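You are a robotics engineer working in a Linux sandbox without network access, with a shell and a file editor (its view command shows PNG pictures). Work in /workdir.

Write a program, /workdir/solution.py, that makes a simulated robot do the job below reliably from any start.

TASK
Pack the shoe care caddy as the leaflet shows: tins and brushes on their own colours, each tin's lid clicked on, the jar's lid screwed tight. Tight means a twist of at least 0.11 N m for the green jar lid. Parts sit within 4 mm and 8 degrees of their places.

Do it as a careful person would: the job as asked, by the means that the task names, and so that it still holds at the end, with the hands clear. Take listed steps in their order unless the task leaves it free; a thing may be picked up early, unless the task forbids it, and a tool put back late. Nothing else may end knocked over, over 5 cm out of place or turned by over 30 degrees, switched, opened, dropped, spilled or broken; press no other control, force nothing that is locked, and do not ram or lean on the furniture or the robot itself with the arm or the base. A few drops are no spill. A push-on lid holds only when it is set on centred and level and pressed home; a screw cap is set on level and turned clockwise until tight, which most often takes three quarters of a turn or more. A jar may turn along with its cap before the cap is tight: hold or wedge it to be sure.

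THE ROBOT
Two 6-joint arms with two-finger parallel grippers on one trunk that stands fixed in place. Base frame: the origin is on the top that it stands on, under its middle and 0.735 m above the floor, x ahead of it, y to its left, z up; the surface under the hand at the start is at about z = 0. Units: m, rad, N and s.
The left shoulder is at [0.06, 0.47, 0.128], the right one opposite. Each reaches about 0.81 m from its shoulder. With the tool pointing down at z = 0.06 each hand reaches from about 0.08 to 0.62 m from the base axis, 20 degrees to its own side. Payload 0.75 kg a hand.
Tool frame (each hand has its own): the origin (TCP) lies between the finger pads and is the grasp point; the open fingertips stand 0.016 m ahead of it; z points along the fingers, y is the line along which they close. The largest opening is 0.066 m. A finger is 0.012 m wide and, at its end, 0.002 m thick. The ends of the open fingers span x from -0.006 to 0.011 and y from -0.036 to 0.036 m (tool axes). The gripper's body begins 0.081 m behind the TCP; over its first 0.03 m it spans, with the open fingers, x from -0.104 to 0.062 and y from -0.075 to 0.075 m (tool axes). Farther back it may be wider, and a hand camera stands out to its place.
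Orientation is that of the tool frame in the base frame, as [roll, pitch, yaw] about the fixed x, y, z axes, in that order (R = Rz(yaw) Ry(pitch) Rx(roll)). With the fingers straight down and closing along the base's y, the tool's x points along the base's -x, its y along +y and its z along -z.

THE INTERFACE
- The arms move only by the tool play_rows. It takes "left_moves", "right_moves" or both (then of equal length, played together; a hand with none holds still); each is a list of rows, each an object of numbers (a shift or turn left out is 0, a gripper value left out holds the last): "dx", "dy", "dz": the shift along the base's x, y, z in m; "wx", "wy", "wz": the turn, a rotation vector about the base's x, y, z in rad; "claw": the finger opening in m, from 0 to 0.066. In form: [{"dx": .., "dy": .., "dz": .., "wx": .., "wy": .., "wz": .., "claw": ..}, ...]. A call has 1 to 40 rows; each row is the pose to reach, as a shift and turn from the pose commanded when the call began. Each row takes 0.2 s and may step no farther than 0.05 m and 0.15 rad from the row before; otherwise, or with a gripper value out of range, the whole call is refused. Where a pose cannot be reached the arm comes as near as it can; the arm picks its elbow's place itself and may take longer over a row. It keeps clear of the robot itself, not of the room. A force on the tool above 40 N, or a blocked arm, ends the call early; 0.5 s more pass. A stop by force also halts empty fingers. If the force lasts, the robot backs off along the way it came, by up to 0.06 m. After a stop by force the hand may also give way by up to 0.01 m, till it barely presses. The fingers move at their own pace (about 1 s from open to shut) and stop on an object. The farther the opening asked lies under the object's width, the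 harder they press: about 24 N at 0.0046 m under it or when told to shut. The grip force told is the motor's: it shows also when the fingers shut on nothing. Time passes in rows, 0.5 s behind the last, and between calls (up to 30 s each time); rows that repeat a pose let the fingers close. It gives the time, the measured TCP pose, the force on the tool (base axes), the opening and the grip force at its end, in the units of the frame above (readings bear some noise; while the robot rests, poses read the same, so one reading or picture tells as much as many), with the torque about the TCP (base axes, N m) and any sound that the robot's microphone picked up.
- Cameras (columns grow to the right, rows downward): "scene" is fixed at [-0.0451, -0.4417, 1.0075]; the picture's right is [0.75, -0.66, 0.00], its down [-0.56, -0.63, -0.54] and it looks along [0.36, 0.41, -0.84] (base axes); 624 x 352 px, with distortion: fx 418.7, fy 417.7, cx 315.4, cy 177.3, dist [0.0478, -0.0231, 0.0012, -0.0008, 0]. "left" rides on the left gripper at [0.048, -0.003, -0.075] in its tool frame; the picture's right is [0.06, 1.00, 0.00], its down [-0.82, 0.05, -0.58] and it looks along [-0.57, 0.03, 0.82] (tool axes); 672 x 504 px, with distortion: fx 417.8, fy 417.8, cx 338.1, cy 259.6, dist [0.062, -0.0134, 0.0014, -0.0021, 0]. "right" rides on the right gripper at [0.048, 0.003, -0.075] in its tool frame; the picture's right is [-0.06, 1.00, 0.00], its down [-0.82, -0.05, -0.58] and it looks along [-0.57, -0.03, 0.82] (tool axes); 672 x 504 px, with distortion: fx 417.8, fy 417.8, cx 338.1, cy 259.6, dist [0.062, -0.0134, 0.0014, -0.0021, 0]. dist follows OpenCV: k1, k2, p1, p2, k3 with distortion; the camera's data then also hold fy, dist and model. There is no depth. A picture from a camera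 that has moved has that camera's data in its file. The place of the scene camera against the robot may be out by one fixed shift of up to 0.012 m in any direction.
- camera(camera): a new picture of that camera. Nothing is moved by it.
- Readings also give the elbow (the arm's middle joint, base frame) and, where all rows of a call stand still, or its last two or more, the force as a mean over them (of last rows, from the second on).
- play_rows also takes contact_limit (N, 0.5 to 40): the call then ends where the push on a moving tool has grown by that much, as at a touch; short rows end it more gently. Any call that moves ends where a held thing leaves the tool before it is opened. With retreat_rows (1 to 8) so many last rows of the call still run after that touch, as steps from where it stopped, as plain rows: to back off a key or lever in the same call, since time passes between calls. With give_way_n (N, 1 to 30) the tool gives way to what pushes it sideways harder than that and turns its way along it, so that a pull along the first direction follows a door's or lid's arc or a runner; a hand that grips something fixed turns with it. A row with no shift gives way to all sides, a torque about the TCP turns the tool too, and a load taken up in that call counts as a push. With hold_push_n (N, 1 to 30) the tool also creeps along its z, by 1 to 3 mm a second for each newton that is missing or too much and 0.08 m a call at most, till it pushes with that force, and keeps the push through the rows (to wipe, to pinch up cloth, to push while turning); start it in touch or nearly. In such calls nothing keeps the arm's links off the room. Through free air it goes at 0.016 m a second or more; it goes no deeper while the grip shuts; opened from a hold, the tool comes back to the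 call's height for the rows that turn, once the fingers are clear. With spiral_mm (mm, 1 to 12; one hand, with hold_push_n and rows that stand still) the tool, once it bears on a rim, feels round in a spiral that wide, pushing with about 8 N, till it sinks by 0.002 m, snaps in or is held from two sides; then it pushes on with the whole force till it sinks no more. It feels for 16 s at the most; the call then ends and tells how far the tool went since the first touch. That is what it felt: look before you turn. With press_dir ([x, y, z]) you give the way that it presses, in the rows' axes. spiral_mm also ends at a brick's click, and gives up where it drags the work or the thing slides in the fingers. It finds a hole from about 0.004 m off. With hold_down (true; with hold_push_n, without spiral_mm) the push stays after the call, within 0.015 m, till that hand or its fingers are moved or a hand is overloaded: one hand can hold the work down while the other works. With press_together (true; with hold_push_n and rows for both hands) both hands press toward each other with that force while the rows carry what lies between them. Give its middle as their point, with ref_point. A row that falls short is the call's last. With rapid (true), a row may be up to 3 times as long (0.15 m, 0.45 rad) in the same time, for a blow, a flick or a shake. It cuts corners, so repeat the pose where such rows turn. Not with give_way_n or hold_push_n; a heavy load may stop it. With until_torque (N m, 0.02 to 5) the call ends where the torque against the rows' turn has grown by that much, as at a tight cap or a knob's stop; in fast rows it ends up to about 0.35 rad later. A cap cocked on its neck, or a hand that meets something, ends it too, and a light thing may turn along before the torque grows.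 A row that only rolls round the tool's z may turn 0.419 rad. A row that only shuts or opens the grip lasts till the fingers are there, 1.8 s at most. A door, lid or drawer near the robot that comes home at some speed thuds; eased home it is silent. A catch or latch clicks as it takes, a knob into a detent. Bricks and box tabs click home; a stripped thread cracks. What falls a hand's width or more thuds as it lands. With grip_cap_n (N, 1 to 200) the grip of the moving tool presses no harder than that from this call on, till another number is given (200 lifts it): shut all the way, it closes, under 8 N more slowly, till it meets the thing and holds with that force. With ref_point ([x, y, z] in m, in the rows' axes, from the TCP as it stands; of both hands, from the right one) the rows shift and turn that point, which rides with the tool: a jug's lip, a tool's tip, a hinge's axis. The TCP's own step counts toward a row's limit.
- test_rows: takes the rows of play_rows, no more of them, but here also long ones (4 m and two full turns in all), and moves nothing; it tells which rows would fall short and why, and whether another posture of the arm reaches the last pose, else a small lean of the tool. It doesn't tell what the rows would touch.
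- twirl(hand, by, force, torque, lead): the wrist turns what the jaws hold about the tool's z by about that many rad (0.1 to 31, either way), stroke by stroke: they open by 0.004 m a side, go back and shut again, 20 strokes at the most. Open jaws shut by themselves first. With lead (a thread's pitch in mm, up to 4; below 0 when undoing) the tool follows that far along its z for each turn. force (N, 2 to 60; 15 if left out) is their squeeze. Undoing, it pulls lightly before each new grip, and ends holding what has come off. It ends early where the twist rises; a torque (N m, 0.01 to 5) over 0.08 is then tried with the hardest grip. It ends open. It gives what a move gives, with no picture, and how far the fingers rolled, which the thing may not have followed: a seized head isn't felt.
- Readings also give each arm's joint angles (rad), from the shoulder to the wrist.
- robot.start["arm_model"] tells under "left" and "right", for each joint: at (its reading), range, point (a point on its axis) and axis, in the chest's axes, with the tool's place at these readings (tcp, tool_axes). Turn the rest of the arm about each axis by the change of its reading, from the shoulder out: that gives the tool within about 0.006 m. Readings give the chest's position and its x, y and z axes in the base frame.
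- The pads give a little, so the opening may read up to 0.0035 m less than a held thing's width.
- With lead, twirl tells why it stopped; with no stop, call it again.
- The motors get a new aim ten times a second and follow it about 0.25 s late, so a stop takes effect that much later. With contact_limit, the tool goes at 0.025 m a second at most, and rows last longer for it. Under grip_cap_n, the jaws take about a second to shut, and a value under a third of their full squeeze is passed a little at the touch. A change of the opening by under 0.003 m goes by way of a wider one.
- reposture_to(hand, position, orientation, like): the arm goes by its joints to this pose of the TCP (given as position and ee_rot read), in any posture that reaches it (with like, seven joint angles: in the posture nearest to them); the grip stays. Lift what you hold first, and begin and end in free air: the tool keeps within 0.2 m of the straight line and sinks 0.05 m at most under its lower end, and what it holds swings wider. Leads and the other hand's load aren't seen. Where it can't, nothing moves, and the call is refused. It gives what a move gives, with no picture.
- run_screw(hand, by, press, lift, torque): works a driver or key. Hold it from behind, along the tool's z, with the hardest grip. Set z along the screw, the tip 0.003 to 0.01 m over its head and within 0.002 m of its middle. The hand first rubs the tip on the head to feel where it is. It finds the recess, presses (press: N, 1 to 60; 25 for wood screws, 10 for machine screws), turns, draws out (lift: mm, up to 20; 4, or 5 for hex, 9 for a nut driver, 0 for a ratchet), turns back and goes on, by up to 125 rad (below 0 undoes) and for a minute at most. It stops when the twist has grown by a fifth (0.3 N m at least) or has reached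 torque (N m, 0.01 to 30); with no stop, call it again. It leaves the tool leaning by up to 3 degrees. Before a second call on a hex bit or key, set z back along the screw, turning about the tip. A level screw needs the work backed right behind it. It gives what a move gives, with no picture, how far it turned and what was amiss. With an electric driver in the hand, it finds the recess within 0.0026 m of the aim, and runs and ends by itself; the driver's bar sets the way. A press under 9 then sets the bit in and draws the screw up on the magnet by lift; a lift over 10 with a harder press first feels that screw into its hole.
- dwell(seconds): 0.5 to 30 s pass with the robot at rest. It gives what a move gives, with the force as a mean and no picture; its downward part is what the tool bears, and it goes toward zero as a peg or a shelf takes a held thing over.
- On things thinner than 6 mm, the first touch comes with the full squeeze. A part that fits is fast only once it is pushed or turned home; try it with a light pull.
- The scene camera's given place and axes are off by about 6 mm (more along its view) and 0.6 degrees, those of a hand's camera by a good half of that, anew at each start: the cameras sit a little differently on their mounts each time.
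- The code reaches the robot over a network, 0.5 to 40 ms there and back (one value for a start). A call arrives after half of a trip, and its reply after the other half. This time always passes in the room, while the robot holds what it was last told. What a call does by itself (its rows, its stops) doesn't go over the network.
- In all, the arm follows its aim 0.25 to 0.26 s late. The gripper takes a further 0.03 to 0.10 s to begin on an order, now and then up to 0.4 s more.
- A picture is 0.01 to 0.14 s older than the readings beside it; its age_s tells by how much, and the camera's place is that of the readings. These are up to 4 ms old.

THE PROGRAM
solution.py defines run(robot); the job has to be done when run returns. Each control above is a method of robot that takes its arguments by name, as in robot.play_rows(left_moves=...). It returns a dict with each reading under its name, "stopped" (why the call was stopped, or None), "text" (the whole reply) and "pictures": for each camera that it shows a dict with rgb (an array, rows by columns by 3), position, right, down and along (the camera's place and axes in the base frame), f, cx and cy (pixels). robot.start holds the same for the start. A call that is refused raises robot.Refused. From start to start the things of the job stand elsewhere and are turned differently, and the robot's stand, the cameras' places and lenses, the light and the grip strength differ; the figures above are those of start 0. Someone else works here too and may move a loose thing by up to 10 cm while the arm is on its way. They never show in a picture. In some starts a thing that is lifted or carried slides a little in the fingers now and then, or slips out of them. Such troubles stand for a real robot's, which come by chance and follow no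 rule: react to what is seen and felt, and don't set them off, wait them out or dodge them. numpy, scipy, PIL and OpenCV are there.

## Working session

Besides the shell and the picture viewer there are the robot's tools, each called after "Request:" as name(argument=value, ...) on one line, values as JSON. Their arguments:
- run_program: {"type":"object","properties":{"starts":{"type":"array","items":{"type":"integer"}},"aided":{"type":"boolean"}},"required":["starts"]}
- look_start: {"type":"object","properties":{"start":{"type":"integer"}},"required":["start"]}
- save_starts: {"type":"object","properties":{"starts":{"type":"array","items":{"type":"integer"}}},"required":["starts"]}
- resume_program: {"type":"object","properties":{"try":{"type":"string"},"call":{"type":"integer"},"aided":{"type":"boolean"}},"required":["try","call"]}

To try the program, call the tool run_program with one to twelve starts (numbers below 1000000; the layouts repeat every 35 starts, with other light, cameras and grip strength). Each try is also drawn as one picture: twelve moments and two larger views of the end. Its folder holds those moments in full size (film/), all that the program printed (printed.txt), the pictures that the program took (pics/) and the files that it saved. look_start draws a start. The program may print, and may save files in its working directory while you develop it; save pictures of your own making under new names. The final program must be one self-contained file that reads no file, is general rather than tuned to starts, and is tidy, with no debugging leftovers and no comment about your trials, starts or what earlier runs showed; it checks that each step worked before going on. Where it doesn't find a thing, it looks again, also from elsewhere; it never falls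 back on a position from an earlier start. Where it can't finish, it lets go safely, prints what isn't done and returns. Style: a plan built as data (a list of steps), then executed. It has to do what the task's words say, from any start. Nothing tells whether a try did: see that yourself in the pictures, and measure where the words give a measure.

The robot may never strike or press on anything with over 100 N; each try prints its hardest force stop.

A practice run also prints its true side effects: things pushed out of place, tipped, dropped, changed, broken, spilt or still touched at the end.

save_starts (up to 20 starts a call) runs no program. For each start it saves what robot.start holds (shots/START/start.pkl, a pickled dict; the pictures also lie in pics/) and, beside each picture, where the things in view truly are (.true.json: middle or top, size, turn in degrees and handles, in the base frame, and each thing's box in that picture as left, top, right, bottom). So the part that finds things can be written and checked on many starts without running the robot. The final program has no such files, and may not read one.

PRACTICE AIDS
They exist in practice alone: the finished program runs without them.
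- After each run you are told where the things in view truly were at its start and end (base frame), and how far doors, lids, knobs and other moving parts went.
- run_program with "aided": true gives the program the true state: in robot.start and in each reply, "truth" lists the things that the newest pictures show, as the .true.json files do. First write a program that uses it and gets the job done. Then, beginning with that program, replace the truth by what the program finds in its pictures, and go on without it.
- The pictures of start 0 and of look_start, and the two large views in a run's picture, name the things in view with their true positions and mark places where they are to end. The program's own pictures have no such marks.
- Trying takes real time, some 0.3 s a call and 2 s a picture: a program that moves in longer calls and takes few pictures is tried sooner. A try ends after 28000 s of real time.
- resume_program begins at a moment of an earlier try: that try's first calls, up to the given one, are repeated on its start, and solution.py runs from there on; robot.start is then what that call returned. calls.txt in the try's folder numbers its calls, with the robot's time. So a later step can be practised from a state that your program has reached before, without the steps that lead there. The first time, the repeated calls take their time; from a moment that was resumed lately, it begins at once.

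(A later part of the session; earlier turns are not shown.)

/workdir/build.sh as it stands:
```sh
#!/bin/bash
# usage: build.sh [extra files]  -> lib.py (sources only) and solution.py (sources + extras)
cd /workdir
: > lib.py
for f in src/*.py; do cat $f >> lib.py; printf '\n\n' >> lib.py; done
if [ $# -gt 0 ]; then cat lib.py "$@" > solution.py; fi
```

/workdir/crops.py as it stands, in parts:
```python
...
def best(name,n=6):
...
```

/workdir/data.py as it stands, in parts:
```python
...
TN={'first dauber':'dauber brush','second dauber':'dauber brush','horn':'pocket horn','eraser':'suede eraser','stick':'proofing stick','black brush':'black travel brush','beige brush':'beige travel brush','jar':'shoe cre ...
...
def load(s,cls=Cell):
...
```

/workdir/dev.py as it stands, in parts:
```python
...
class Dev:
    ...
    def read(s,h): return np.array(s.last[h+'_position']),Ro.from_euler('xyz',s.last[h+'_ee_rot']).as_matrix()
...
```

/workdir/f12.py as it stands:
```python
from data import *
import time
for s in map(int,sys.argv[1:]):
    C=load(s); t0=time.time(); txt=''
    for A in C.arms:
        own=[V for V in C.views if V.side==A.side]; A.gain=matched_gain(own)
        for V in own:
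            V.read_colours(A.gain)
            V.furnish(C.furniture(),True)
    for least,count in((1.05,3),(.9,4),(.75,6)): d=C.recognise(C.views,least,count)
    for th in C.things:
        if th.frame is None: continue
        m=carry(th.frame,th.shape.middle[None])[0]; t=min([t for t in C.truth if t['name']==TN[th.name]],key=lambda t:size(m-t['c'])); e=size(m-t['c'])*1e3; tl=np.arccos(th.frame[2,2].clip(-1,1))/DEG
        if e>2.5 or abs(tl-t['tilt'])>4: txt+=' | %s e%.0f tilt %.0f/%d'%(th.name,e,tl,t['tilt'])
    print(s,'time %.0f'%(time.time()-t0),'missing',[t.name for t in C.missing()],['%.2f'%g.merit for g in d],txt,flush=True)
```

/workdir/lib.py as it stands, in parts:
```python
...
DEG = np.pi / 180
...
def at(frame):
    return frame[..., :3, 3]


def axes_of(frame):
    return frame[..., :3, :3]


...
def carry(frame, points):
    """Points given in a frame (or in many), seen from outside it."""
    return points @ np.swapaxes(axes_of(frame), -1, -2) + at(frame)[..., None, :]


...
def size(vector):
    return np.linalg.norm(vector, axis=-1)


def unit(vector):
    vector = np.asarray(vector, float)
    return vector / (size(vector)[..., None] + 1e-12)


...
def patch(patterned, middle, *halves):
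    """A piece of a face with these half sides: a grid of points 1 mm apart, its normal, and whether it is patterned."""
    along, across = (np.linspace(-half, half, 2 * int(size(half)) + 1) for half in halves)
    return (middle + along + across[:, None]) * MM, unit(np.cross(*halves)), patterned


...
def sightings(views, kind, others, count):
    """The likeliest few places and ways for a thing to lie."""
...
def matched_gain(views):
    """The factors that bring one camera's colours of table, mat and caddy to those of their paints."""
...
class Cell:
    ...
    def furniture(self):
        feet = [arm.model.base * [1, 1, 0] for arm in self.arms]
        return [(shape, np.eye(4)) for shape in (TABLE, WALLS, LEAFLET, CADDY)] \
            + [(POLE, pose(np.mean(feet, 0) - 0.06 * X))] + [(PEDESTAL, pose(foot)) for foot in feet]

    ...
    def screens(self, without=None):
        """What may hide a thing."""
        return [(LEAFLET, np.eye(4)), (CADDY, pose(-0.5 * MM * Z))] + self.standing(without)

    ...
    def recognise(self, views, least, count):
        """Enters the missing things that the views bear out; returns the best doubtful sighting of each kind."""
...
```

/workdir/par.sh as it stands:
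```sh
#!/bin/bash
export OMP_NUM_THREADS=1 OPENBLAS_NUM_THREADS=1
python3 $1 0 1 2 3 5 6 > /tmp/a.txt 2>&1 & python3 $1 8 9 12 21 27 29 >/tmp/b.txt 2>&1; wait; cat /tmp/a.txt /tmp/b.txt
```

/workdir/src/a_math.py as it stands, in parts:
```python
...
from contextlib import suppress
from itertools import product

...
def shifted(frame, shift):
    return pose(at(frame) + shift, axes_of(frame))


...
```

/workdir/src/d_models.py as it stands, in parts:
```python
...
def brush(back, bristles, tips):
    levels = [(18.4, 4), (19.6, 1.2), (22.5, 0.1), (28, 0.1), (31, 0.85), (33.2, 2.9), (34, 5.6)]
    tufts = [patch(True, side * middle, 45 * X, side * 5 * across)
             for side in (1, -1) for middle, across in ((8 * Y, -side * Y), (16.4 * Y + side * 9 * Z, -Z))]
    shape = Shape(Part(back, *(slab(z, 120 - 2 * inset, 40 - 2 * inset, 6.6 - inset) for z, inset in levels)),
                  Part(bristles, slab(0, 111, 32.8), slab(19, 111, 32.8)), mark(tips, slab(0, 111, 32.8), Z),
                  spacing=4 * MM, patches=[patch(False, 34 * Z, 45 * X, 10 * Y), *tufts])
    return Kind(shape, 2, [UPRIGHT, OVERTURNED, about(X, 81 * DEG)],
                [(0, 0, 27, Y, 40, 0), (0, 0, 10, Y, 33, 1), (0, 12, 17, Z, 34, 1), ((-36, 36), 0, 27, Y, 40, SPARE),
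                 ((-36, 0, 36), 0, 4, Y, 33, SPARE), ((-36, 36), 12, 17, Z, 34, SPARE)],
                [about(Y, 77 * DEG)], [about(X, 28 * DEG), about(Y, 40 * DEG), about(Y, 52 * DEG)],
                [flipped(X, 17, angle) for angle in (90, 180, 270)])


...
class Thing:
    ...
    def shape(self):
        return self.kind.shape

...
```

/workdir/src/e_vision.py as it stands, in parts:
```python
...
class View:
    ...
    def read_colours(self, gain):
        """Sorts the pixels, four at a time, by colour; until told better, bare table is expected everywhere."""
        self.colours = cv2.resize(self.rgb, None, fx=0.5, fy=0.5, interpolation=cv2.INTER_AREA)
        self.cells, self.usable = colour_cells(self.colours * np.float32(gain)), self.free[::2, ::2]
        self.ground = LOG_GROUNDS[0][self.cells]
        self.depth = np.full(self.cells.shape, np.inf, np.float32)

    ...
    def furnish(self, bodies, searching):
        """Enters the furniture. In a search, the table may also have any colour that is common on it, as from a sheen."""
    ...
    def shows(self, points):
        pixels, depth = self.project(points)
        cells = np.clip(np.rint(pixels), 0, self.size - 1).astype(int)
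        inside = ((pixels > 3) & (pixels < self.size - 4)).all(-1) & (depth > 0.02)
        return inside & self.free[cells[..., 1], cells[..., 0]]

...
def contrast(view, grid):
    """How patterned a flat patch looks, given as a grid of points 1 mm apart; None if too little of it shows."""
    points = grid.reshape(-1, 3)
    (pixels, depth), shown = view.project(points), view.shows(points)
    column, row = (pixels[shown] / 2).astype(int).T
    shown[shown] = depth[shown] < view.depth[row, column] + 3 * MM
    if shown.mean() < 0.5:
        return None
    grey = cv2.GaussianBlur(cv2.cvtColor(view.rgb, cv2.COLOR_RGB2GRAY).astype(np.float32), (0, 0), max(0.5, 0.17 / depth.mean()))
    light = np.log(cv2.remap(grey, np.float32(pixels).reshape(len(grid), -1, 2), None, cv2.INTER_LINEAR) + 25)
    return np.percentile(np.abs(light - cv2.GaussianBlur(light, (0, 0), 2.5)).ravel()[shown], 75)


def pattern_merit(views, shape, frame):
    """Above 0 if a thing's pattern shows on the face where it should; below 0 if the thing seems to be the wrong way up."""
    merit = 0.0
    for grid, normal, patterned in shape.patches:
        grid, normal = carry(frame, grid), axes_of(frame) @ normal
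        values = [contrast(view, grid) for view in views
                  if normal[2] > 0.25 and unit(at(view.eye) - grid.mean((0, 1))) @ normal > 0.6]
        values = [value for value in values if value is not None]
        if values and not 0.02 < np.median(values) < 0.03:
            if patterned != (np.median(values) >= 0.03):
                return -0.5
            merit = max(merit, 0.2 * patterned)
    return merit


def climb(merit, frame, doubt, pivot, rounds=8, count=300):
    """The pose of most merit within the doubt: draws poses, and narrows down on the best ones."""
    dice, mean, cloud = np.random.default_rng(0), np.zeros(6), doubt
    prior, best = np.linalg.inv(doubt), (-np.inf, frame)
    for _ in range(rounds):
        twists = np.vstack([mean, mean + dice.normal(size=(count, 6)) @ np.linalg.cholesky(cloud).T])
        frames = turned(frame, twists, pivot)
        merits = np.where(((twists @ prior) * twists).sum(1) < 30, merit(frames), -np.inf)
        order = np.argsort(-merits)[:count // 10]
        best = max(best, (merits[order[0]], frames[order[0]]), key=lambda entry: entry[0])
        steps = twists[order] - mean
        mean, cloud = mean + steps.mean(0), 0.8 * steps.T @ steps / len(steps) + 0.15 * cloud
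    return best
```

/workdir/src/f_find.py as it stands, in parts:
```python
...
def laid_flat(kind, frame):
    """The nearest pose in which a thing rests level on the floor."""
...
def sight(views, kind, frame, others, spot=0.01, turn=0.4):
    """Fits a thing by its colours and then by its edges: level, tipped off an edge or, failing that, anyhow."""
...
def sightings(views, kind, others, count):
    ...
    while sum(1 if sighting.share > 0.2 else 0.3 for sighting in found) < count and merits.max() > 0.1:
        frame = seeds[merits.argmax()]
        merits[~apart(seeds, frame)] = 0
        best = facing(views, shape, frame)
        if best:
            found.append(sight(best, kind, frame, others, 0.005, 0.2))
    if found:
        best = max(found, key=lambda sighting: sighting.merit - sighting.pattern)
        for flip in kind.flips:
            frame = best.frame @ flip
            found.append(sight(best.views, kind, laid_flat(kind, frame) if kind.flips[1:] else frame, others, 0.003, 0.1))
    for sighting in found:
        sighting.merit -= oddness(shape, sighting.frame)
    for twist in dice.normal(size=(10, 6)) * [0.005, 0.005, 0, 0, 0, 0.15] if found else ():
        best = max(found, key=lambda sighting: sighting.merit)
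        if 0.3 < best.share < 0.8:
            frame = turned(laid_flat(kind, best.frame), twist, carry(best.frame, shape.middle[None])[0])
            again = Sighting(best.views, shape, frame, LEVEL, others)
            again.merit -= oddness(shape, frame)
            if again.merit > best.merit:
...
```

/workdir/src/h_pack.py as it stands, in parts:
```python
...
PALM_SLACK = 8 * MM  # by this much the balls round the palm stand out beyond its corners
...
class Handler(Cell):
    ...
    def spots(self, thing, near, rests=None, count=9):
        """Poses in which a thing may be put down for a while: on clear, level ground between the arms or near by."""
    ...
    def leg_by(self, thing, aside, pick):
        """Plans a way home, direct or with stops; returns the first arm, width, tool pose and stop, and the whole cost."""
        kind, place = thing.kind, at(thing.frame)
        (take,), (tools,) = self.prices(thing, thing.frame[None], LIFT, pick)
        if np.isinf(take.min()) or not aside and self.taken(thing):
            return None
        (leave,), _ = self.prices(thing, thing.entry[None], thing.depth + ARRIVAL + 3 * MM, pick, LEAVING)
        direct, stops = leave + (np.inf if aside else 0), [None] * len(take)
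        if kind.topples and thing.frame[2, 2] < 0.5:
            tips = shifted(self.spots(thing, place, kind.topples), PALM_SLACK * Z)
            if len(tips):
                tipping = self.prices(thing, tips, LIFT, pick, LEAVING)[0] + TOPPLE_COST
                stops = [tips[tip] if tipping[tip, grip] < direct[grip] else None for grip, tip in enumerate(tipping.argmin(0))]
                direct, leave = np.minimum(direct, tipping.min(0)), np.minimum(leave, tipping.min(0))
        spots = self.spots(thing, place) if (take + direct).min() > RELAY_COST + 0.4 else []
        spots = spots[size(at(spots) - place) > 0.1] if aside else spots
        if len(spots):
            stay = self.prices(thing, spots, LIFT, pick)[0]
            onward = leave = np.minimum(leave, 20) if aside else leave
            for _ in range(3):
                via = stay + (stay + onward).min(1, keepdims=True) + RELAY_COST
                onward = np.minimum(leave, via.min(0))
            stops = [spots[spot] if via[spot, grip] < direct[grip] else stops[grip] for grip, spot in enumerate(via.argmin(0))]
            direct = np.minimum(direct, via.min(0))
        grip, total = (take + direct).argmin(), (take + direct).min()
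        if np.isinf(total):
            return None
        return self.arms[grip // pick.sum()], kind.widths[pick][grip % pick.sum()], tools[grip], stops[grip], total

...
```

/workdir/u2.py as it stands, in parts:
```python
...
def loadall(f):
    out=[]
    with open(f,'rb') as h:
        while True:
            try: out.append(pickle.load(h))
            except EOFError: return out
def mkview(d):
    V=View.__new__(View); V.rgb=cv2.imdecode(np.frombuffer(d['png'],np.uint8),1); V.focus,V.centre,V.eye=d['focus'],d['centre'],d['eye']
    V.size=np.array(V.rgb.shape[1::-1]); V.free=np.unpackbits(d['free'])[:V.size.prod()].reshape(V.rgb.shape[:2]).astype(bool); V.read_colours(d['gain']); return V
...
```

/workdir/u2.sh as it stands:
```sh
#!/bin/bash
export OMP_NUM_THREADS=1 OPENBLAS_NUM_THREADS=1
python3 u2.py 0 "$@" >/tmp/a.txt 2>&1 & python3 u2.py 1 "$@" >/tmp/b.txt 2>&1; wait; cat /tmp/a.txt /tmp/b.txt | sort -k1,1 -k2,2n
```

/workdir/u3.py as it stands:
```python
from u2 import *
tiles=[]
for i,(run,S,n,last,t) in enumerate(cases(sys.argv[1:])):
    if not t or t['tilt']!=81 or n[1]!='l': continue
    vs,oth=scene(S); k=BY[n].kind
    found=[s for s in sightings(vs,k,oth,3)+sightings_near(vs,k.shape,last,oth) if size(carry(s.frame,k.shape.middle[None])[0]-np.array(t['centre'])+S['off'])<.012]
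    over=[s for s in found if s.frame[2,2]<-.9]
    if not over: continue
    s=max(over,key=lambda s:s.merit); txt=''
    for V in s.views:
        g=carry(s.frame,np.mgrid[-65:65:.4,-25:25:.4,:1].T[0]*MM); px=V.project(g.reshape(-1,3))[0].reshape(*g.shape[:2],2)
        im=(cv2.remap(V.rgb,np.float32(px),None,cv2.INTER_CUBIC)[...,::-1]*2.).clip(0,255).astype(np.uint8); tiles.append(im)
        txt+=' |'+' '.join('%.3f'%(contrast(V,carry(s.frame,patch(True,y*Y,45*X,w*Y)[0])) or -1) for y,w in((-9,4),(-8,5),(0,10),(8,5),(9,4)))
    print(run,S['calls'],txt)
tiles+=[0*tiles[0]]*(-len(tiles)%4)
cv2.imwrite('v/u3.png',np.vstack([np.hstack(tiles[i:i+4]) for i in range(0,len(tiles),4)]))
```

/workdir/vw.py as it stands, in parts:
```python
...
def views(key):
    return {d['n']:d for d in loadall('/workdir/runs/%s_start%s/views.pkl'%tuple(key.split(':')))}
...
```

View /workdir/v/u3.png

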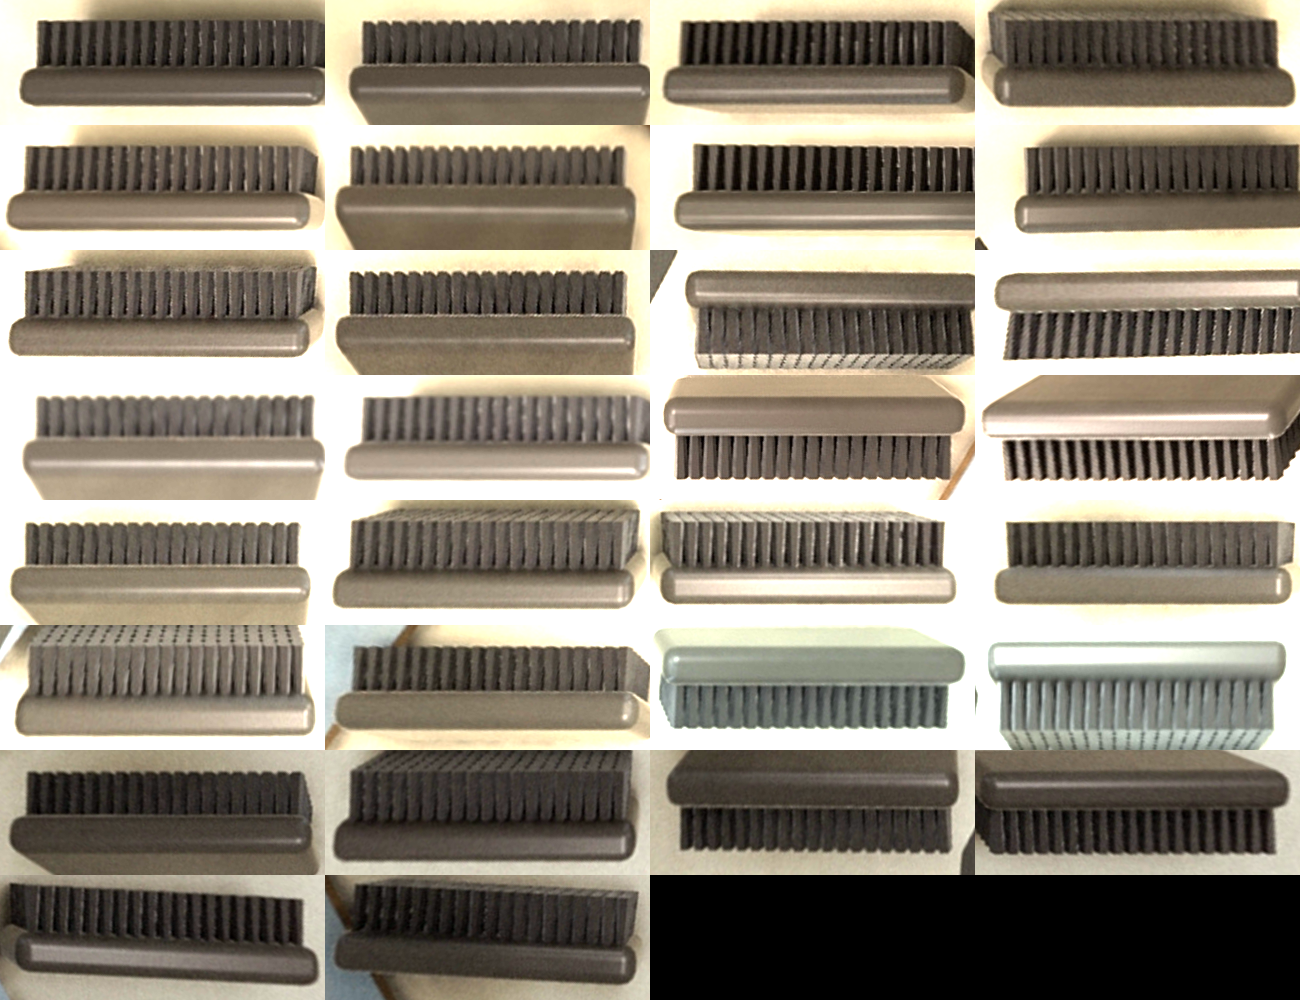

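```bash
cd /workdir && python3 - <<'E'
def sub(f,a,b):
    s=open(f).read(); assert s.count(a)==1,(f,a,s.count(a)); open(f,'w').write(s.replace(a,b))
sub('src/e_vision.py','''    """How patterned a flat patch looks, given as a grid of points 1 mm apart; None if too little of it shows."""''','''    """How patterned a patch looks, a strip only along its length; None if too little of it shows."""''')
sub('src/e_vision.py','''    return np.percentile(np.abs(light - cv2.GaussianBlur(light, (0, 0), 2.5)).ravel()[shown], 75)''','''    smooth = cv2.GaussianBlur(light, (0, int(len(grid) < len(grid[0]))), 2.5)
    return np.percentile(np.abs(light - smooth).ravel()[shown], 75)''')
E
./build.sh; cat > u4.py <<'E'
from u2 import *
import collections
R=collections.defaultdict(list)
for f in sorted(glob.glob('runs/0[2-4]*/views.pkl')):
  try: L=loadall(f)
  except Exception as e: continue
  for d in L:
    if 'brush' not in d['name'] or d['tag']=='held' or 'png' not in d or 'gain' not in d: continue
    k=BY[d['name']].kind; t=[t for t in d.get('truth') or [] if t['name']==TN[d['name']]]
    tl=np.arccos(d['frame'][2,2].clip(-1,1))/DEG
    true=t[0]['tilt'] if t else None
    if true is None and tl>30: true=-1
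    if true is None: true=0
    try: V=mkview(d)
    except Exception: continue
    for i,(g,nrm,pat) in enumerate(k.shape.patches):
        g,nrm=carry(d['frame'],g),axes_of(d['frame'])@nrm
        if nrm[2]>.6 and unit(at(V.eye)-g.mean((0,1)))@nrm>.6:
            c=contrast(V,g)
            if c is not None: R[d['name'][:5],'fit%d'%(round(tl/90)*90),'true%d'%(round(true/90)*90 if true>=0 else -1),['top','foot','side','foot','side'][i]].append((c,f.split('/')[1],d['n']))
for k,v in sorted(R.items()):
    v.sort(); c=np.array([x[0] for x in v]); print(k,len(v),' '.join('%.3f'%x for x in np.percentile(c,[0,5,25,50,75,95,99,100])),v[0][1:],v[-1][1:])
E
OMP_NUM_THREADS=2 python3 u4.py; OMP_NUM_THREADS=2 python3 u3.py '040_*'
```

```text
('beige', 'fit0', 'true-1', 'top') 2 0.008 0.014 0.041 0.074 0.108 0.134 0.140 0.141 ('034_start140', 110) ('034_start140', 86)
('beige', 'fit0', 'true0', 'top') 331 0.002 0.002 0.003 0.004 0.005 0.006 0.009 0.113 ('028_start39', 156) ('034_start140', 134)
('beige', 'fit180', 'true180', 'foot') 2 0.210 0.210 0.211 0.211 0.211 0.211 0.211 0.211 ('029_start45', 52) ('029_start45', 52)
('beige', 'fit90', 'true-1', 'side') 8 0.002 0.085 0.242 0.313 0.324 0.332 0.334 0.335 ('031_start121', 92) ('034_start140', 105)
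('beige', 'fit90', 'true90', 'side') 11 0.194 0.195 0.226 0.246 0.272 0.296 0.301 0.302 ('040_start38', 29) ('040_start36', 26)
('black', 'fit0', 'true0', 'top') 451 0.003 0.005 0.006 0.007 0.009 0.012 0.015 0.145 ('033_start134', 72) ('029_start45', 7)
('black', 'fit0', 'true180', 'top') 7 0.116 0.116 0.118 0.130 0.164 0.184 0.189 0.190 ('029_start38', 13) ('029_start38', 7)
('black', 'fit180', 'true180', 'foot') 10 0.103 0.105 0.113 0.120 0.170 0.174 0.175 0.176 ('029_start38', 6) ('029_start45', 35)
('black', 'fit180', 'true90', 'foot') 32 0.003 0.004 0.006 0.065 0.157 0.263 0.285 0.295 ('040_start41', 6) ('040_start41', 6)
('black', 'fit90', 'true90', 'side') 7 0.127 0.128 0.130 0.181 0.233 0.257 0.260 0.261 ('040_start42', 23) ('040_start39', 18)
040_start35 74  |0.162 0.168 0.147 0.006 0.006 |0.075 0.085 0.065 0.007 0.007
040_start36 74  |0.271 0.276 0.219 0.010 0.010 |0.117 0.123 0.100 0.013 0.012
040_start37 74  |0.162 0.166 0.141 0.005 0.004 |0.103 0.113 0.074 0.007 0.007
040_start37 120  |0.320 0.323 0.273 0.005 0.005 |0.130 0.142 0.123 0.008 0.007
040_start38 72  |0.137 0.141 0.121 0.012 0.010 |0.097 0.107 0.089 0.013 0.013
040_start38 97  |0.013 0.014 0.084 0.108 0.103 |0.008 0.009 0.199 0.245 0.244
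040_start39 74  |0.070 0.073 0.054 0.005 0.005 |0.138 0.140 0.115 0.004 0.004
040_start39 124  |0.012 0.036 0.116 0.124 0.112 |0.011 0.014 0.345 0.377 0.366
040_start40 74  |0.085 0.096 0.075 0.008 0.008 |0.109 0.112 0.102 0.011 0.009
040_start40 114  |0.250 0.258 0.196 0.008 0.006 |0.132 0.138 0.103 0.008 0.008
040_start40 135  |0.107 0.118 0.119 0.012 0.008 |0.150 0.149 0.113 0.008 0.007
040_start41 74  |0.057 0.069 0.105 0.109 0.105 |0.024 0.046 0.110 0.102 0.096
040_start42 80  |0.099 0.104 0.069 0.013 0.012 |0.062 0.065 0.071 0.043 0.036
040_start42 121  |0.014 0.016 0.070 0.089 0.082 |0.012 0.013 0.174 0.206 0.203
```

```bash
cd /workdir && python3 - <<'E'
def sub(f,a,b):
    s=open(f).read(); assert s.count(a)==1,(f,a,s.count(a)); open(f,'w').write(s.replace(a,b))
s=open('src/e_vision.py').read()
a=s.index('def pattern_merit'); b=s.index('def climb')
s=s[:a]+'''def pattern_merit(views, shape, frame):
    """Above 0 if a thing's upper face shows the pattern that it should; below 0 if the thing seems to lie another way up."""
    merit, ups = 0.0, np.array([normal @ frame[2, :3] for _, normal, _ in shape.patches])
    for grid, normal, patterned in compress(shape.patches, ups == ups.max(initial=0)):
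        grid, normal = carry(frame, grid), axes_of(frame) @ normal
        values = [contrast(view, grid) for view in views if unit(at(view.eye) - grid.mean((0, 1))) @ normal > 0.6]
        values = [value for value in values if value is not None]
        if values and not 0.02 < np.median(values) < 0.03:
            if patterned != (np.median(values) >= 0.03):
                return -0.5
            merit = 0.2 * patterned
    return merit


'''+s[b:]
open('src/e_vision.py','w').write(s)
sub('src/d_models.py','''    tufts = [patch(True, side * middle, 45 * X, side * 5 * across)
             for side in (1, -1) for middle, across in ((8 * Y, -side * Y), (16.4 * Y + side * 9 * Z, -Z))]
''','''    tufts = [patch(True, [0, y, 0], 45 * X, -4 * Y) for y in (-10, 10)] \\
        + [patch(True, [0, 16.4 * side, 9], 45 * X, -5 * side * Z) for side in (-1, 1)]
''')
sub('src/h_pack.py','''        if kind.topples and thing.frame[2, 2] < 0.5:
            tips = shifted(self.spots(thing, place, kind.topples), PALM_SLACK * Z)
''','''        if kind.topples and thing.frame[2, 2] < 0.5:
            sideways = abs(thing.frame[2, 1]) > 0.7
            topples = [tilt for tilt in kind.topples if (tilt[2, 1] > 0.1) == sideways]
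            tips = shifted(self.spots(thing, place, topples), PALM_SLACK * Z)
''')
E
grep -n "import" src/a_math.py; sed -i 's/from itertools import product/from itertools import compress, product/' src/a_math.py; ./build.sh; time ./u2.sh '040_*'
```

```text
7:from contextlib import suppress
8:from itertools import product
10:import cv2
11:import numpy as np
12:from scipy.linalg import block_diag
13:from scipy.ndimage import gaussian_filter
14:from scipy.sparse.csgraph import dijkstra
15:from scipy.spatial import ConvexHull
16:from scipy.spatial.distance import cdist
17:from scipy.spatial.transform import Rotation
start35 74 black 2 true 81   |  81 m1.25 sh0.92 od1.1 p0.2 e3 |  24 m0.42 sh0.43 od0.5 p0.0 e5 | 160 m0.20 sh0.18 od0.1 p0.2 e203
start35 96 black 2 true 0   |   0 m1.00 sh0.87 od0.7 p0.0 e1 |  21 m0.53 sh0.55 od0.4 p0.0 e5 | 175 m0.24 sh0.85 od0.4 p-0.5 e3
start35 135 beige 2 true 81   |  81 m1.35 sh0.85 od2.0 p0.2 e1 |   1 m0.81 sh0.59 od1.1 p0.0 e6 | 180 m0.40 sh0.28 od0.1 p0.2 e13
start35 158 beige 2 true 0   |   0 m1.20 sh0.84 od1.8 p0.0 e1 |  23 m0.64 sh0.47 od1.4 p0.0 e8 |  51 m-0.05 sh0.43 od1.1 p-0.5 e10
start36 74 black 2 true 81   |  81 m1.19 sh0.83 od1.3 p0.2 e1 | 111 m0.72 sh0.59 od0.7 p0.2 e12 |   0 m0.08 sh0.47 od0.5 p-0.5 e4
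start36 96 black 2 true 0   |   0 m0.94 sh0.83 od0.5 p0.0 e2 | 177 m0.07 sh0.70 od0.4 p-0.5 e5 |  81 m0.07 sh0.74 od-0.4 p-0.5 e3
start36 146 beige 2 true 81   |  80 m1.29 sh0.84 od1.8 p0.2 e1 |  57 m0.90 sh0.55 od1.3 p0.2 e3 | 179 m0.52 sh0.53 od-0.6 p0.2 e13
start36 168 beige 2 true 0   |   0 m1.08 sh0.73 od1.7 p0.0 e0 |  41 m0.50 sh0.47 od1.2 p0.0 e7 |  81 m0.47 sh0.49 od0.4 p0.0 e202
start37 74 black 2 true 81   |  81 m1.07 sh0.90 od0.4 p0.2 e1 |  40 m0.47 sh0.50 od0.3 p0.0 e8 |   0 m0.14 sh0.56 od0.4 p-0.5 e4
start37 120 black 2 true 81   |  81 m1.24 sh0.90 od1.2 p0.2 e1 |  13 m0.07 sh0.56 od0.6 p-0.5 e4 | 174 m0.06 sh0.64 od0.6 p-0.5 e10
start37 145 black 2 true 0   |   0 m1.13 sh0.95 od0.9 p0.0 e1 |  51 m0.60 sh0.47 od0.7 p0.2 e4 | 177 m0.22 sh0.80 od0.6 p-0.5 e3
start37 187 beige 2 true 81   |  80 m1.41 sh0.89 od2.1 p0.2 e1 |   0 m0.41 sh0.73 od0.9 p-0.5 e3 | 180 m0.36 sh0.33 od-0.4 p0.2 e6
start37 210 beige 2 true 0   |   0 m1.24 sh0.80 od2.7 p0.0 e3 |  26 m0.94 sh0.61 od2.1 p0.0 e10 |  81 m0.37 sh0.67 od1.5 p-0.5 e3
start38 72 black 2 true 81   |  81 m1.04 sh0.82 od0.6 p0.2 e1 | 116 m0.71 sh0.48 od0.7 p0.2 e6 |  59 m0.65 sh0.50 od0.2 p0.2 e7
start38 97 black 2 true 81   |  81 m1.33 sh0.95 od1.4 p0.2 e1 |  48 m0.44 sh0.49 od0.7 p0.0 e4 |   0 m0.26 sh0.60 od0.8 p-0.5 e3
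start38 121 black 2 true 0   |   5 m0.84 sh0.78 od0.8 p0.0 e3 |  81 m0.52 sh0.35 od1.4 p0.0 e304 | 180 m0.50 sh0.41 od0.9 p0.0 e305
start38 169 beige 2 true 81   |  81 m1.15 sh0.81 od1.2 p0.2 e1 |   0 m0.49 sh0.41 od0.4 p0.0 e8 | 158 m0.37 sh0.39 od-0.1 p0.2 e11
start38 196 beige 2 true 81   |  81 m1.15 sh0.84 od1.0 p0.2 e1 |   0 m0.41 sh0.38 od0.2 p0.0 e6 | 179 m0.12 sh0.20 od-0.9 p0.2 e12
start38 221 beige 2 true 0   |   0 m1.21 sh0.83 od1.9 p0.0 e0 |  49 m0.69 sh0.40 od1.5 p0.2 e11 |  21 m0.53 sh0.38 od1.3 p0.0 e6
start39 74 black 2 true 81   |  81 m1.05 sh0.82 od0.6 p0.2 e3 |  38 m0.53 sh0.47 od0.8 p0.0 e14 | 180 m0.29 sh0.24 od0.7 p0.0 e216
start39 124 black 2 true 81   |  81 m0.83 sh0.66 od0.3 p0.2 e1 |  26 m0.59 sh0.61 od0.4 p0.0 e3 |  58 m0.33 sh0.29 od0.7 p0.0 e360
start39 196 black 2 true 0   |   0 m0.78 sh0.55 od1.1 p0.0 e327 |  26 m0.61 sh0.74 od-0.2 p0.0 e4 |  81 m0.50 sh0.39 od1.0 p0.0 e310
start39 288 beige 2 true 81   |  81 m1.14 sh0.79 od1.3 p0.2 e1 | 148 m0.38 sh0.31 od0.4 p0.2 e9 |   0 m-0.10 sh0.42 od-0.1 p-0.5 e5
start39 313 beige 2 true 0   |   0 m1.02 sh0.81 od1.1 p0.0 e1 |  23 m0.62 sh0.55 od0.9 p0.0 e2 |  54 m0.19 sh0.29 od0.5 p0.0 e29
start40 74 black 2 true 81   |  81 m1.14 sh0.89 od0.7 p0.2 e1 |  38 m0.48 sh0.44 od0.7 p0.0 e3 | 180 m0.27 sh0.72 od0.8 p-0.5 e5
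start40 114 black 2 true 81   |  81 m1.21 sh0.87 od1.2 p0.2 e3 | 172 m0.36 sh0.87 od1.0 p-0.5 e2 |   0 m0.29 sh0.61 od0.9 p-0.5 e4
start40 135 black 2 true 81   |  81 m1.20 sh0.87 od1.2 p0.2 e1 | 180 m0.29 sh0.70 od0.9 p-0.5 e5 |  16 m0.21 sh0.61 od1.0 p-0.5 e9
start40 156 black 2 true 81 BAD  |   0 m0.66 sh0.39 od1.4 p0.0 e259 |  32 m0.52 sh0.42 od1.0 p0.0 e9 |  81 m0.49 sh0.33 od1.3 p0.0 e253
start40 180 black 2 true 77 BAD  |  10 m0.74 sh0.71 od0.7 p0.0 e269 | 151 m0.56 sh0.39 od0.8 p0.2 e117 | 178 m0.44 sh0.44 od0.5 p0.0 e276
start40 303 black 2 true 77   |  77 m0.84 sh0.89 od0.3 p0.0 e0 |  57 m-0.43 sh0.25 od-0.4 p-0.5 e17
start40 427 black 2 true 77 BAD  |  13 m0.56 sh0.39 od1.3 p0.0 e259 |  81 m0.54 sh0.39 od1.3 p0.0 e258 | 180 m0.35 sh0.23 od1.2 p0.0 e267
start40 546 black 2 true 77 BAD  | 180 m0.80 sh0.50 od1.0 p0.2 e93 | 156 m0.69 sh0.49 od1.0 p0.2 e110 |  81 m0.52 sh0.38 od0.2 p0.2 e111
start40 669 black 2 true 77   |  81 m0.73 sh0.73 od0.5 p0.0 e268 |   0 m0.34 sh0.29 od0.3 p0.0 e265 | 159 m0.08 sh0.24 od0.2 p0.0 e262
start41 74 black 2 true 81   |  81 m1.09 sh0.90 od0.5 p0.2 e1 | 147 m0.55 sh0.43 od0.6 p0.2 e10 | 179 m0.52 sh0.29 od0.6 p0.2 e8
start41 95 black 2 true 81   |  79 m0.60 sh0.38 od1.6 p0.0 e204 |  29 m0.52 sh0.36 od1.9 p0.0 e196 | 179 m0.34 sh0.37 od0.4 p0.0 e193
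start41 126 black 2 true 0 BAD  |  81 m0.68 sh0.52 od1.3 p0.0 e190 |  13 m0.66 sh0.59 od0.8 p0.0 e15 | 141 m0.42 sh0.35 od1.4 p0.0 e211
start41 172 beige 2 true 81   |  81 m1.37 sh0.86 od2.0 p0.2 e1 | 156 m0.41 sh0.33 od0.4 p0.2 e9 |   1 m0.11 sh0.50 od0.5 p-0.5 e3
start41 194 beige 2 true 0   |   0 m0.98 sh0.79 od0.9 p0.0 e1 |  81 m0.19 sh0.73 od0.3 p-0.5 e2 | 179 m-0.32 sh0.57 od-1.4 p-0.5 e1
start42 80 black 2 true 81   |  81 m0.91 sh0.68 od0.6 p0.2 e1 | 109 m0.83 sh0.56 od0.9 p0.2 e6 |   0 m0.25 sh0.61 od0.7 p-0.5 e3
start42 121 black 2 true 81   |  81 m1.12 sh0.91 od0.5 p0.2 e2 |  27 m0.51 sh0.61 od0.5 p0.0 e4 | 103 m0.42 sh0.37 od0.3 p0.2 e19
start42 146 black 2 true 81   |  81 m1.27 sh0.91 od1.3 p0.2 e1 | 145 m0.24 sh0.30 od0.7 p0.0 e4 |  34 m0.11 sh0.56 od0.8 p-0.5 e18
start42 172 black 2 true 0   |   0 m0.92 sh0.89 od0.2 p0.0 e1 | 180 m-0.11 sh0.51 od-0.1 p-0.5 e2 |  81 m-0.12 sh0.56 od-0.4 p-0.5 e10
start42 212 beige 2 true 81   |  81 m1.08 sh0.76 od1.1 p0.2 e1 |  17 m0.63 sh0.65 od0.4 p0.0 e6 | 154 m0.24 sh0.25 od-0.0 p0.2 e12
start42 238 beige 2 true 0   |   0 m1.04 sh0.80 od1.2 p0.0 e1 |  23 m0.84 sh0.68 od1.3 p0.0 e4 |  76 m0.37 sh0.27 od0.5 p0.2 e9
start42 254 beige 2 true 0   |   0 m1.00 sh0.82 od0.9 p0.0 e1 |  75 m0.67 sh0.73 od0.7 p0.0 e3 | 133 m0.32 sh0.52 od0.0 p0.0 e16
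real	0m28.621s
user	0m52.477s
sys	0m0.498s
```

```bash
cd /workdir && ./u2.sh '040_*' > /tmp/with.txt; python3 - <<'E'
def sub(f,a,b):
    s=open(f).read(); assert s.count(a)==1,(f,a,s.count(a)); open(f,'w').write(s.replace(a,b))
sub('src/f_find.py','''        for flip in kind.flips:
            frame = best.frame @ flip
            found.append(sight(best.views, kind, laid_flat(kind, frame) if kind.flips[1:] else frame, others, 0.003, 0.1))
''','''        found += [sight(best.views, kind, best.frame @ flip, others, 0.003, 0.1) for flip in kind.flips]
''')
E
./build.sh; ./u2.sh '040_*' > /tmp/without.txt; diff <(cut -d'|' -f1,2 /tmp/with.txt) <(cut -d'|' -f1,2 /tmp/without.txt); ./par.sh f12.py
```

```text
20c20
< start39 74 black 2 true 81   |  81 m1.05 sh0.82 od0.6 p0.2 e3 
---
> start39 74 black 2 true 81   |  64 m0.75 sh0.59 od0.3 p0.2 e6 
22c22
< start39 196 black 2 true 0   |   0 m0.78 sh0.55 od1.1 p0.0 e327 
---
> start39 196 black 2 true 0   |   0 m0.62 sh0.44 od0.9 p0.0 e317 
25c25
< start40 74 black 2 true 81   |  81 m1.14 sh0.89 od0.7 p0.2 e1 
---
> start40 74 black 2 true 81   |  81 m1.12 sh0.87 od0.7 p0.2 e1 
28,29c28,29
< start40 156 black 2 true 81 BAD  |   0 m0.66 sh0.39 od1.4 p0.0 e259 
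< start40 180 black 2 true 77 BAD  |  10 m0.74 sh0.71 od0.7 p0.0 e269 
---
> start40 156 black 2 true 81 BAD  |   0 m0.66 sh0.40 od1.3 p0.0 e240 
> start40 180 black 2 true 77 BAD  | 151 m0.56 sh0.39 od0.8 p0.2 e117 
31c31
< start40 427 black 2 true 77 BAD  |  13 m0.56 sh0.39 od1.3 p0.0 e259 
---
> start40 427 black 2 true 77 BAD  |   0 m0.49 sh0.34 od0.8 p0.0 e259 
34c34
< start41 74 black 2 true 81   |  81 m1.09 sh0.90 od0.5 p0.2 e1 
---
> start41 74 black 2 true 81   |  81 m0.99 sh0.81 od0.4 p0.2 e6 
36c36
< start41 126 black 2 true 0 BAD  |  81 m0.68 sh0.52 od1.3 p0.0 e190 
---
> start41 126 black 2 true 0   |  13 m0.66 sh0.59 od0.8 p0.0 e15 
39,40c39,40
< start42 80 black 2 true 81   |  81 m0.91 sh0.68 od0.6 p0.2 e1 
< start42 121 black 2 true 81   |  81 m1.12 sh0.91 od0.5 p0.2 e2 
---
> start42 80 black 2 true 81   |  81 m0.85 sh0.64 od0.6 p0.2 e4 
> start42 121 black 2 true 81   |  81 m1.13 sh0.92 od0.5 p0.2 e2 
0 time 21 missing [] [] 
1 time 29 missing [] [] 
2 time 21 missing [] []  | yellow lid e7 tilt 0/15
3 time 39 missing [] []  | yellow lid e6 tilt 0/15
5 time 31 missing [] []  | black brush e16 tilt 0/0
6 time 25 missing [] [] 
8 time 24 missing [] []  | beige brush e20 tilt 62/9 | blue tin e3 tilt 0/0
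9 time 21 missing [] [] 
12 time 19 missing [] []  | red tin e3 tilt 0/0
21 time 20 missing [] [] 
27 time 22 missing [] [] 
29 time 24 missing [] []  | red lid e1 tilt 8/13 | blue lid e5 tilt 0/12
```

```bash
cd /workdir && python3 - <<'E'
def sub(f,a,b):
    s=open(f).read(); assert s.count(a)==1,(f,a,s.count(a)); open(f,'w').write(s.replace(a,b))
sub('src/f_find.py','''        found += [sight(best.views, kind, best.frame @ flip, others, 0.003, 0.1) for flip in kind.flips]
''','''        for flip in kind.flips:
            frame = laid_flat(kind, best.frame @ flip) if abs(flip[2, 2]) < 0.5 else best.frame @ flip
            found.append(sight(best.views, kind, frame, others, 0.003, 0.1))
''')
E
mv src src_new && cp -r bak/c14a/src src && ./build.sh && ./par.sh f12.py; rm -r src && mv src_new src && ./build.sh && ./par.sh f12.py
```

```text
0 time 22 missing [] [] 
1 time 31 missing [] [] 
2 time 24 missing [] []  | yellow lid e7 tilt 0/15
3 time 39 missing [] []  | yellow lid e6 tilt 0/15
5 time 30 missing [] []  | black brush e16 tilt 0/0
6 time 24 missing [] [] 
8 time 27 missing [] []  | blue tin e3 tilt 0/0
9 time 23 missing [] [] 
12 time 20 missing [] []  | red tin e3 tilt 0/0
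21 time 20 missing [] [] 
27 time 21 missing [] [] 
29 time 20 missing [] []  | red lid e1 tilt 8/13 | blue lid e5 tilt 0/12
0 time 25 missing [] [] 
1 time 30 missing [] [] 
2 time 24 missing [] []  | yellow lid e7 tilt 0/15
3 time 37 missing [] []  | yellow lid e6 tilt 0/15
5 time 29 missing [] []  | black brush e16 tilt 0/0
6 time 23 missing [] [] 
8 time 28 missing [] []  | beige brush e8 tilt 0/9 | blue tin e3 tilt 0/0
9 time 24 missing [] [] 
12 time 19 missing [] []  | red tin e3 tilt 0/0
21 time 20 missing [] [] 
27 time 21 missing [] [] 
29 time 21 missing [] []  | red lid e1 tilt 8/13 | blue lid e5 tilt 0/12
```

```bash
cd /workdir && cat > u5.py <<'E'
from data import *
for s in map(int,sys.argv[1:]):
    C=load(s)
    for A in C.arms:
        own=[V for V in C.views if V.side==A.side]; A.gain=matched_gain(own)
        for V in own: V.read_colours(A.gain); V.furnish(C.furniture(),True)
    for th in C.things:
        if 'brush' not in th.name: continue
        t=[t for t in C.truth if t['name']==TN[th.name]][0]
        f=sorted(sightings(C.views,th.kind,C.screens(),3),key=lambda s:-s.merit)
        print(s,th.name[:5],t['tilt'],''.join(' | %3.0f m%.2f sh%.2f p%.1f e%.0f'%(np.arccos(x.frame[2,2].clip(-1,1))/DEG,x.merit,x.share,x.pattern,size(carry(x.frame,th.shape.middle[None])[0]-t['c'])*1e3) for x in f[:5]),flush=True)
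E
./par.sh u5.py
```

```text
0 black 0  |   0 m1.46 sh0.91 p0.0 e0 |   4 m1.26 sh0.75 p0.0 e3 |   4 m1.25 sh0.73 p0.0 e3 |   3 m0.95 sh0.48 p0.0 e5 | 180 m0.69 sh0.85 p-0.5 e1
0 beige 81  |   0 m1.04 sh0.61 p0.0 e104 |   0 m0.88 sh0.44 p0.0 e108 |  37 m0.69 sh0.49 p0.0 e107 |   0 m0.53 sh0.53 p-0.5 e106 |  80 m0.46 sh0.63 p-0.5 e105
1 black 0  |   0 m1.39 sh0.87 p0.0 e0 |   0 m1.39 sh0.87 p0.0 e0 |   3 m1.18 sh0.67 p0.0 e2 | 180 m0.65 sh0.81 p-0.5 e2 | 180 m0.65 sh0.80 p-0.5 e2
1 beige 10  |   0 m0.99 sh0.56 p0.0 e260 |  40 m0.77 sh0.60 p0.0 e277 |  49 m0.42 sh0.64 p-0.5 e277 |  11 m0.34 sh0.49 p-0.5 e275 | 131 m0.06 sh0.25 p0.0 e267
2 black 8  |   8 m1.13 sh0.89 p0.0 e0 | 173 m0.24 sh0.68 p-0.5 e2 |  77 m0.24 sh0.24 p0.0 e57 |  88 m0.19 sh0.74 p-0.5 e0 |  48 m0.15 sh0.35 p0.0 e47
2 beige 0  |   0 m1.32 sh0.76 p0.0 e0 |   0 m1.31 sh0.76 p0.0 e0 |   6 m0.86 sh0.49 p0.0 e168 |  80 m0.46 sh0.66 p-0.5 e2 |  79 m0.46 sh0.61 p-0.5 e175
3 black 8  |   6 m0.89 sh0.60 p0.0 e4 |  46 m0.56 sh0.39 p0.2 e7 | 180 m0.47 sh0.31 p0.2 e49 |  52 m0.44 sh0.33 p0.2 e4 | 173 m0.20 sh0.60 p-0.5 e1
3 beige 0  |   0 m1.24 sh0.78 p0.0 e1 |   3 m1.24 sh0.78 p0.0 e1 |   0 m1.23 sh0.78 p0.0 e1 |   3 m1.13 sh0.67 p0.0 e2 |   0 m0.97 sh0.52 p0.0 e129
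5 black 0  |   0 m1.13 sh0.78 p0.0 e16 |   0 m1.09 sh0.73 p0.0 e24 |   0 m1.07 sh0.72 p0.0 e23 |   0 m1.04 sh0.70 p0.0 e28 |   3 m0.79 sh0.46 p0.0 e17
5 beige 0  |   0 m1.40 sh0.87 p0.0 e0 |   1 m1.38 sh0.85 p0.0 e1 |  10 m0.86 sh0.52 p0.0 e108 |  81 m0.57 sh0.76 p-0.5 e3 |  79 m0.46 sh0.57 p-0.5 e113
6 black 0  |   0 m1.37 sh0.88 p0.0 e0 |   0 m1.36 sh0.86 p0.0 e0 |   2 m1.33 sh0.83 p0.0 e0 | 180 m0.56 sh0.77 p-0.5 e1 | 180 m0.53 sh0.74 p-0.5 e2
6 beige 0  |   0 m1.46 sh0.95 p0.0 e1 |   0 m0.94 sh0.50 p0.0 e90 |   4 m0.86 sh0.46 p0.0 e3 |  81 m0.63 sh0.80 p-0.5 e2 |  80 m0.52 sh0.65 p-0.5 e90
8 black 0  |   0 m1.40 sh0.84 p0.0 e0 |   0 m1.38 sh0.83 p0.0 e1 |  46 m0.71 sh0.51 p0.0 e9 | 180 m0.64 sh0.78 p-0.5 e1 |  43 m0.63 sh0.48 p0.0 e2
8 beige 9  |   0 m0.94 sh0.48 p0.0 e266 |   0 m0.91 sh0.46 p0.0 e266 |  33 m0.84 sh0.61 p0.0 e285 |   0 m0.44 sh0.47 p-0.5 e282 |  80 m0.40 sh0.56 p-0.5 e286
9 black 0  |   0 m1.41 sh0.89 p0.0 e0 |   2 m1.15 sh0.65 p0.0 e3 |   3 m0.94 sh0.48 p0.0 e3 | 180 m0.52 sh0.68 p-0.5 e1 | 180 m0.50 sh0.66 p-0.5 e1
9 beige 0  |   1 m1.31 sh0.84 p0.0 e1 |   0 m0.90 sh0.45 p0.0 e268 |   5 m0.86 sh0.54 p0.0 e254 |  81 m0.51 sh0.77 p-0.5 e2 |  42 m0.47 sh0.40 p0.0 e3
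12 black 6  |   7 m1.20 sh0.82 p0.0 e1 |   6 m1.20 sh0.82 p0.0 e1 |   2 m0.94 sh0.61 p0.0 e5 |   2 m0.93 sh0.59 p0.0 e6 | 173 m0.28 sh0.63 p-0.5 e1
12 beige 0  |   1 m1.37 sh0.86 p0.0 e0 |   0 m1.35 sh0.85 p0.0 e0 |   0 m0.95 sh0.49 p0.0 e61 |  43 m0.69 sh0.54 p0.0 e10 |   6 m0.66 sh0.38 p0.0 e70
21 black 0  |   0 m1.41 sh0.88 p0.0 e1 |   0 m1.41 sh0.88 p0.0 e1 |  42 m0.69 sh0.48 p0.0 e7 |  50 m0.67 sh0.38 p0.2 e4 | 180 m0.61 sh0.79 p-0.5 e1
21 beige 0  |   0 m1.39 sh0.85 p0.0 e0 |   0 m1.07 sh0.60 p0.0 e125 |  79 m0.45 sh0.66 p-0.5 e129 |  81 m0.42 sh0.65 p-0.5 e2 |  80 m0.25 sh0.70 p-0.5 e2
27 black 0  |   0 m1.39 sh0.85 p0.0 e1 |   0 m1.35 sh0.80 p0.0 e1 |   3 m1.30 sh0.76 p0.0 e2 |  44 m0.79 sh0.57 p0.0 e5 | 180 m0.62 sh0.79 p-0.5 e1
27 beige 0  |   0 m1.46 sh0.89 p0.0 e0 |   2 m1.44 sh0.88 p0.0 e1 |   3 m1.08 sh0.58 p0.0 e3 |   0 m0.93 sh0.46 p0.0 e82 |   0 m0.81 sh0.40 p0.0 e91
29 black 0  |   0 m1.38 sh0.85 p0.0 e1 |   0 m1.38 sh0.85 p0.0 e1 | 180 m0.59 sh0.81 p-0.5 e1 | 180 m0.58 sh0.81 p-0.5 e1 |  81 m0.39 sh0.71 p-0.5 e2
29 beige 0  |   1 m1.43 sh0.88 p0.0 e1 |   0 m1.42 sh0.87 p0.0 e0 |   1 m1.41 sh0.86 p0.0 e1 |   2 m1.39 sh0.84 p0.0 e1 |  12 m0.35 sh0.49 p-0.5 e107
```

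```bash
cd /workdir && cat > u5.py <<'E'
from data import *
_s=lib.sightings
def spy(views,kind,others,count):
    f=_s(views,kind,others,count)
    for th in C.things:
        if th.kind is kind and 'beige' in th.name:
            t=[t for t in C.truth if t['name']==TN[th.name]][0]
            print(s,th.name[:5],t['tilt'],''.join(' | %3.0f m%.2f sh%.2f od%.1f p%.1f e%.0f'%(np.arccos(x.frame[2,2].clip(-1,1))/DEG,x.merit,x.share,x.odds,x.pattern,size(carry(x.frame,th.shape.middle[None])[0]-t['c'])*1e3) for x in sorted(f,key=lambda s:-s.merit)[:6]),flush=True)
    return f
lib.sightings=spy
for s in map(int,sys.argv[1:]):
    C=load(s)
    for A in C.arms:
        own=[V for V in C.views if V.side==A.side]; A.gain=matched_gain(own)
        for V in own: V.read_colours(A.gain); V.furnish(C.furniture(),True)
    for least,count in((1.05,3),(.9,4),(.75,6)): d=C.recognise(C.views,least,count)
E
export OMP_NUM_THREADS=1; python3 u5.py 8 > /tmp/a.txt & python3 u5.py 0 1; wait; cat /tmp/a.txt
```

```text
0 beige 81  |   0 m1.04 sh0.61 od2.1 p0.0 e104 |   0 m0.88 sh0.44 od2.2 p0.0 e108 |  37 m0.69 sh0.49 od2.0 p0.0 e107 |   0 m0.53 sh0.53 od2.5 p-0.5 e106 |  80 m0.46 sh0.63 od2.2 p-0.5 e105 |   0 m0.25 sh0.38 od2.4 p-0.5 e107
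0 beige 81  |  81 m1.31 sh0.88 od1.7 p0.2 e1 | 172 m0.64 sh0.61 od0.2 p0.2 e17 |   0 m0.32 sh0.72 od0.5 p-0.5 e4 |  64 m0.31 sh0.22 od1.0 p0.0 e536 | 104 m0.27 sh0.27 od1.0 p0.0 e537 | 158 m-0.02 sh0.38 od1.5 p-0.5 e539
1 beige 10  |   0 m0.99 sh0.56 od2.2 p0.0 e260 |  40 m0.77 sh0.60 od1.9 p0.0 e277 |  49 m0.42 sh0.64 od2.4 p-0.5 e277 |  11 m0.34 sh0.49 od2.3 p-0.5 e275 | 131 m0.06 sh0.25 od-0.5 p0.0 e267 | 141 m-0.41 sh0.29 od-0.0 p-0.5 e281
1 beige 10  |  13 m1.07 sh0.85 od1.6 p0.0 e1 |  11 m0.62 sh0.54 od0.4 p0.0 e27 |  77 m0.32 sh0.35 od0.3 p0.0 e57 |  72 m0.32 sh0.76 od0.8 p-0.5 e2 |  88 m0.00 sh0.44 od0.8 p-0.5 e2 |  81 m-0.04 sh0.42 od0.7 p-0.5 e5
8 beige 9  |   0 m0.94 sh0.48 od2.3 p0.0 e266 |   0 m0.91 sh0.46 od2.4 p0.0 e266 |  33 m0.84 sh0.61 od2.2 p0.0 e285 |   0 m0.44 sh0.47 od2.4 p-0.5 e282 |  80 m0.40 sh0.56 od2.2 p-0.5 e286 |  10 m0.33 sh0.47 od2.3 p-0.5 e280
8 beige 9  |   0 m1.01 sh0.66 od1.7 p0.0 e8 |   2 m0.93 sh0.58 od1.7 p0.0 e6 |  55 m0.78 sh0.46 od1.6 p0.2 e16 |   2 m0.73 sh0.43 od1.5 p0.0 e7 |   0 m0.64 sh0.45 od0.9 p0.0 e33 |  76 m0.37 sh0.73 od1.2 p-0.5 e3
```

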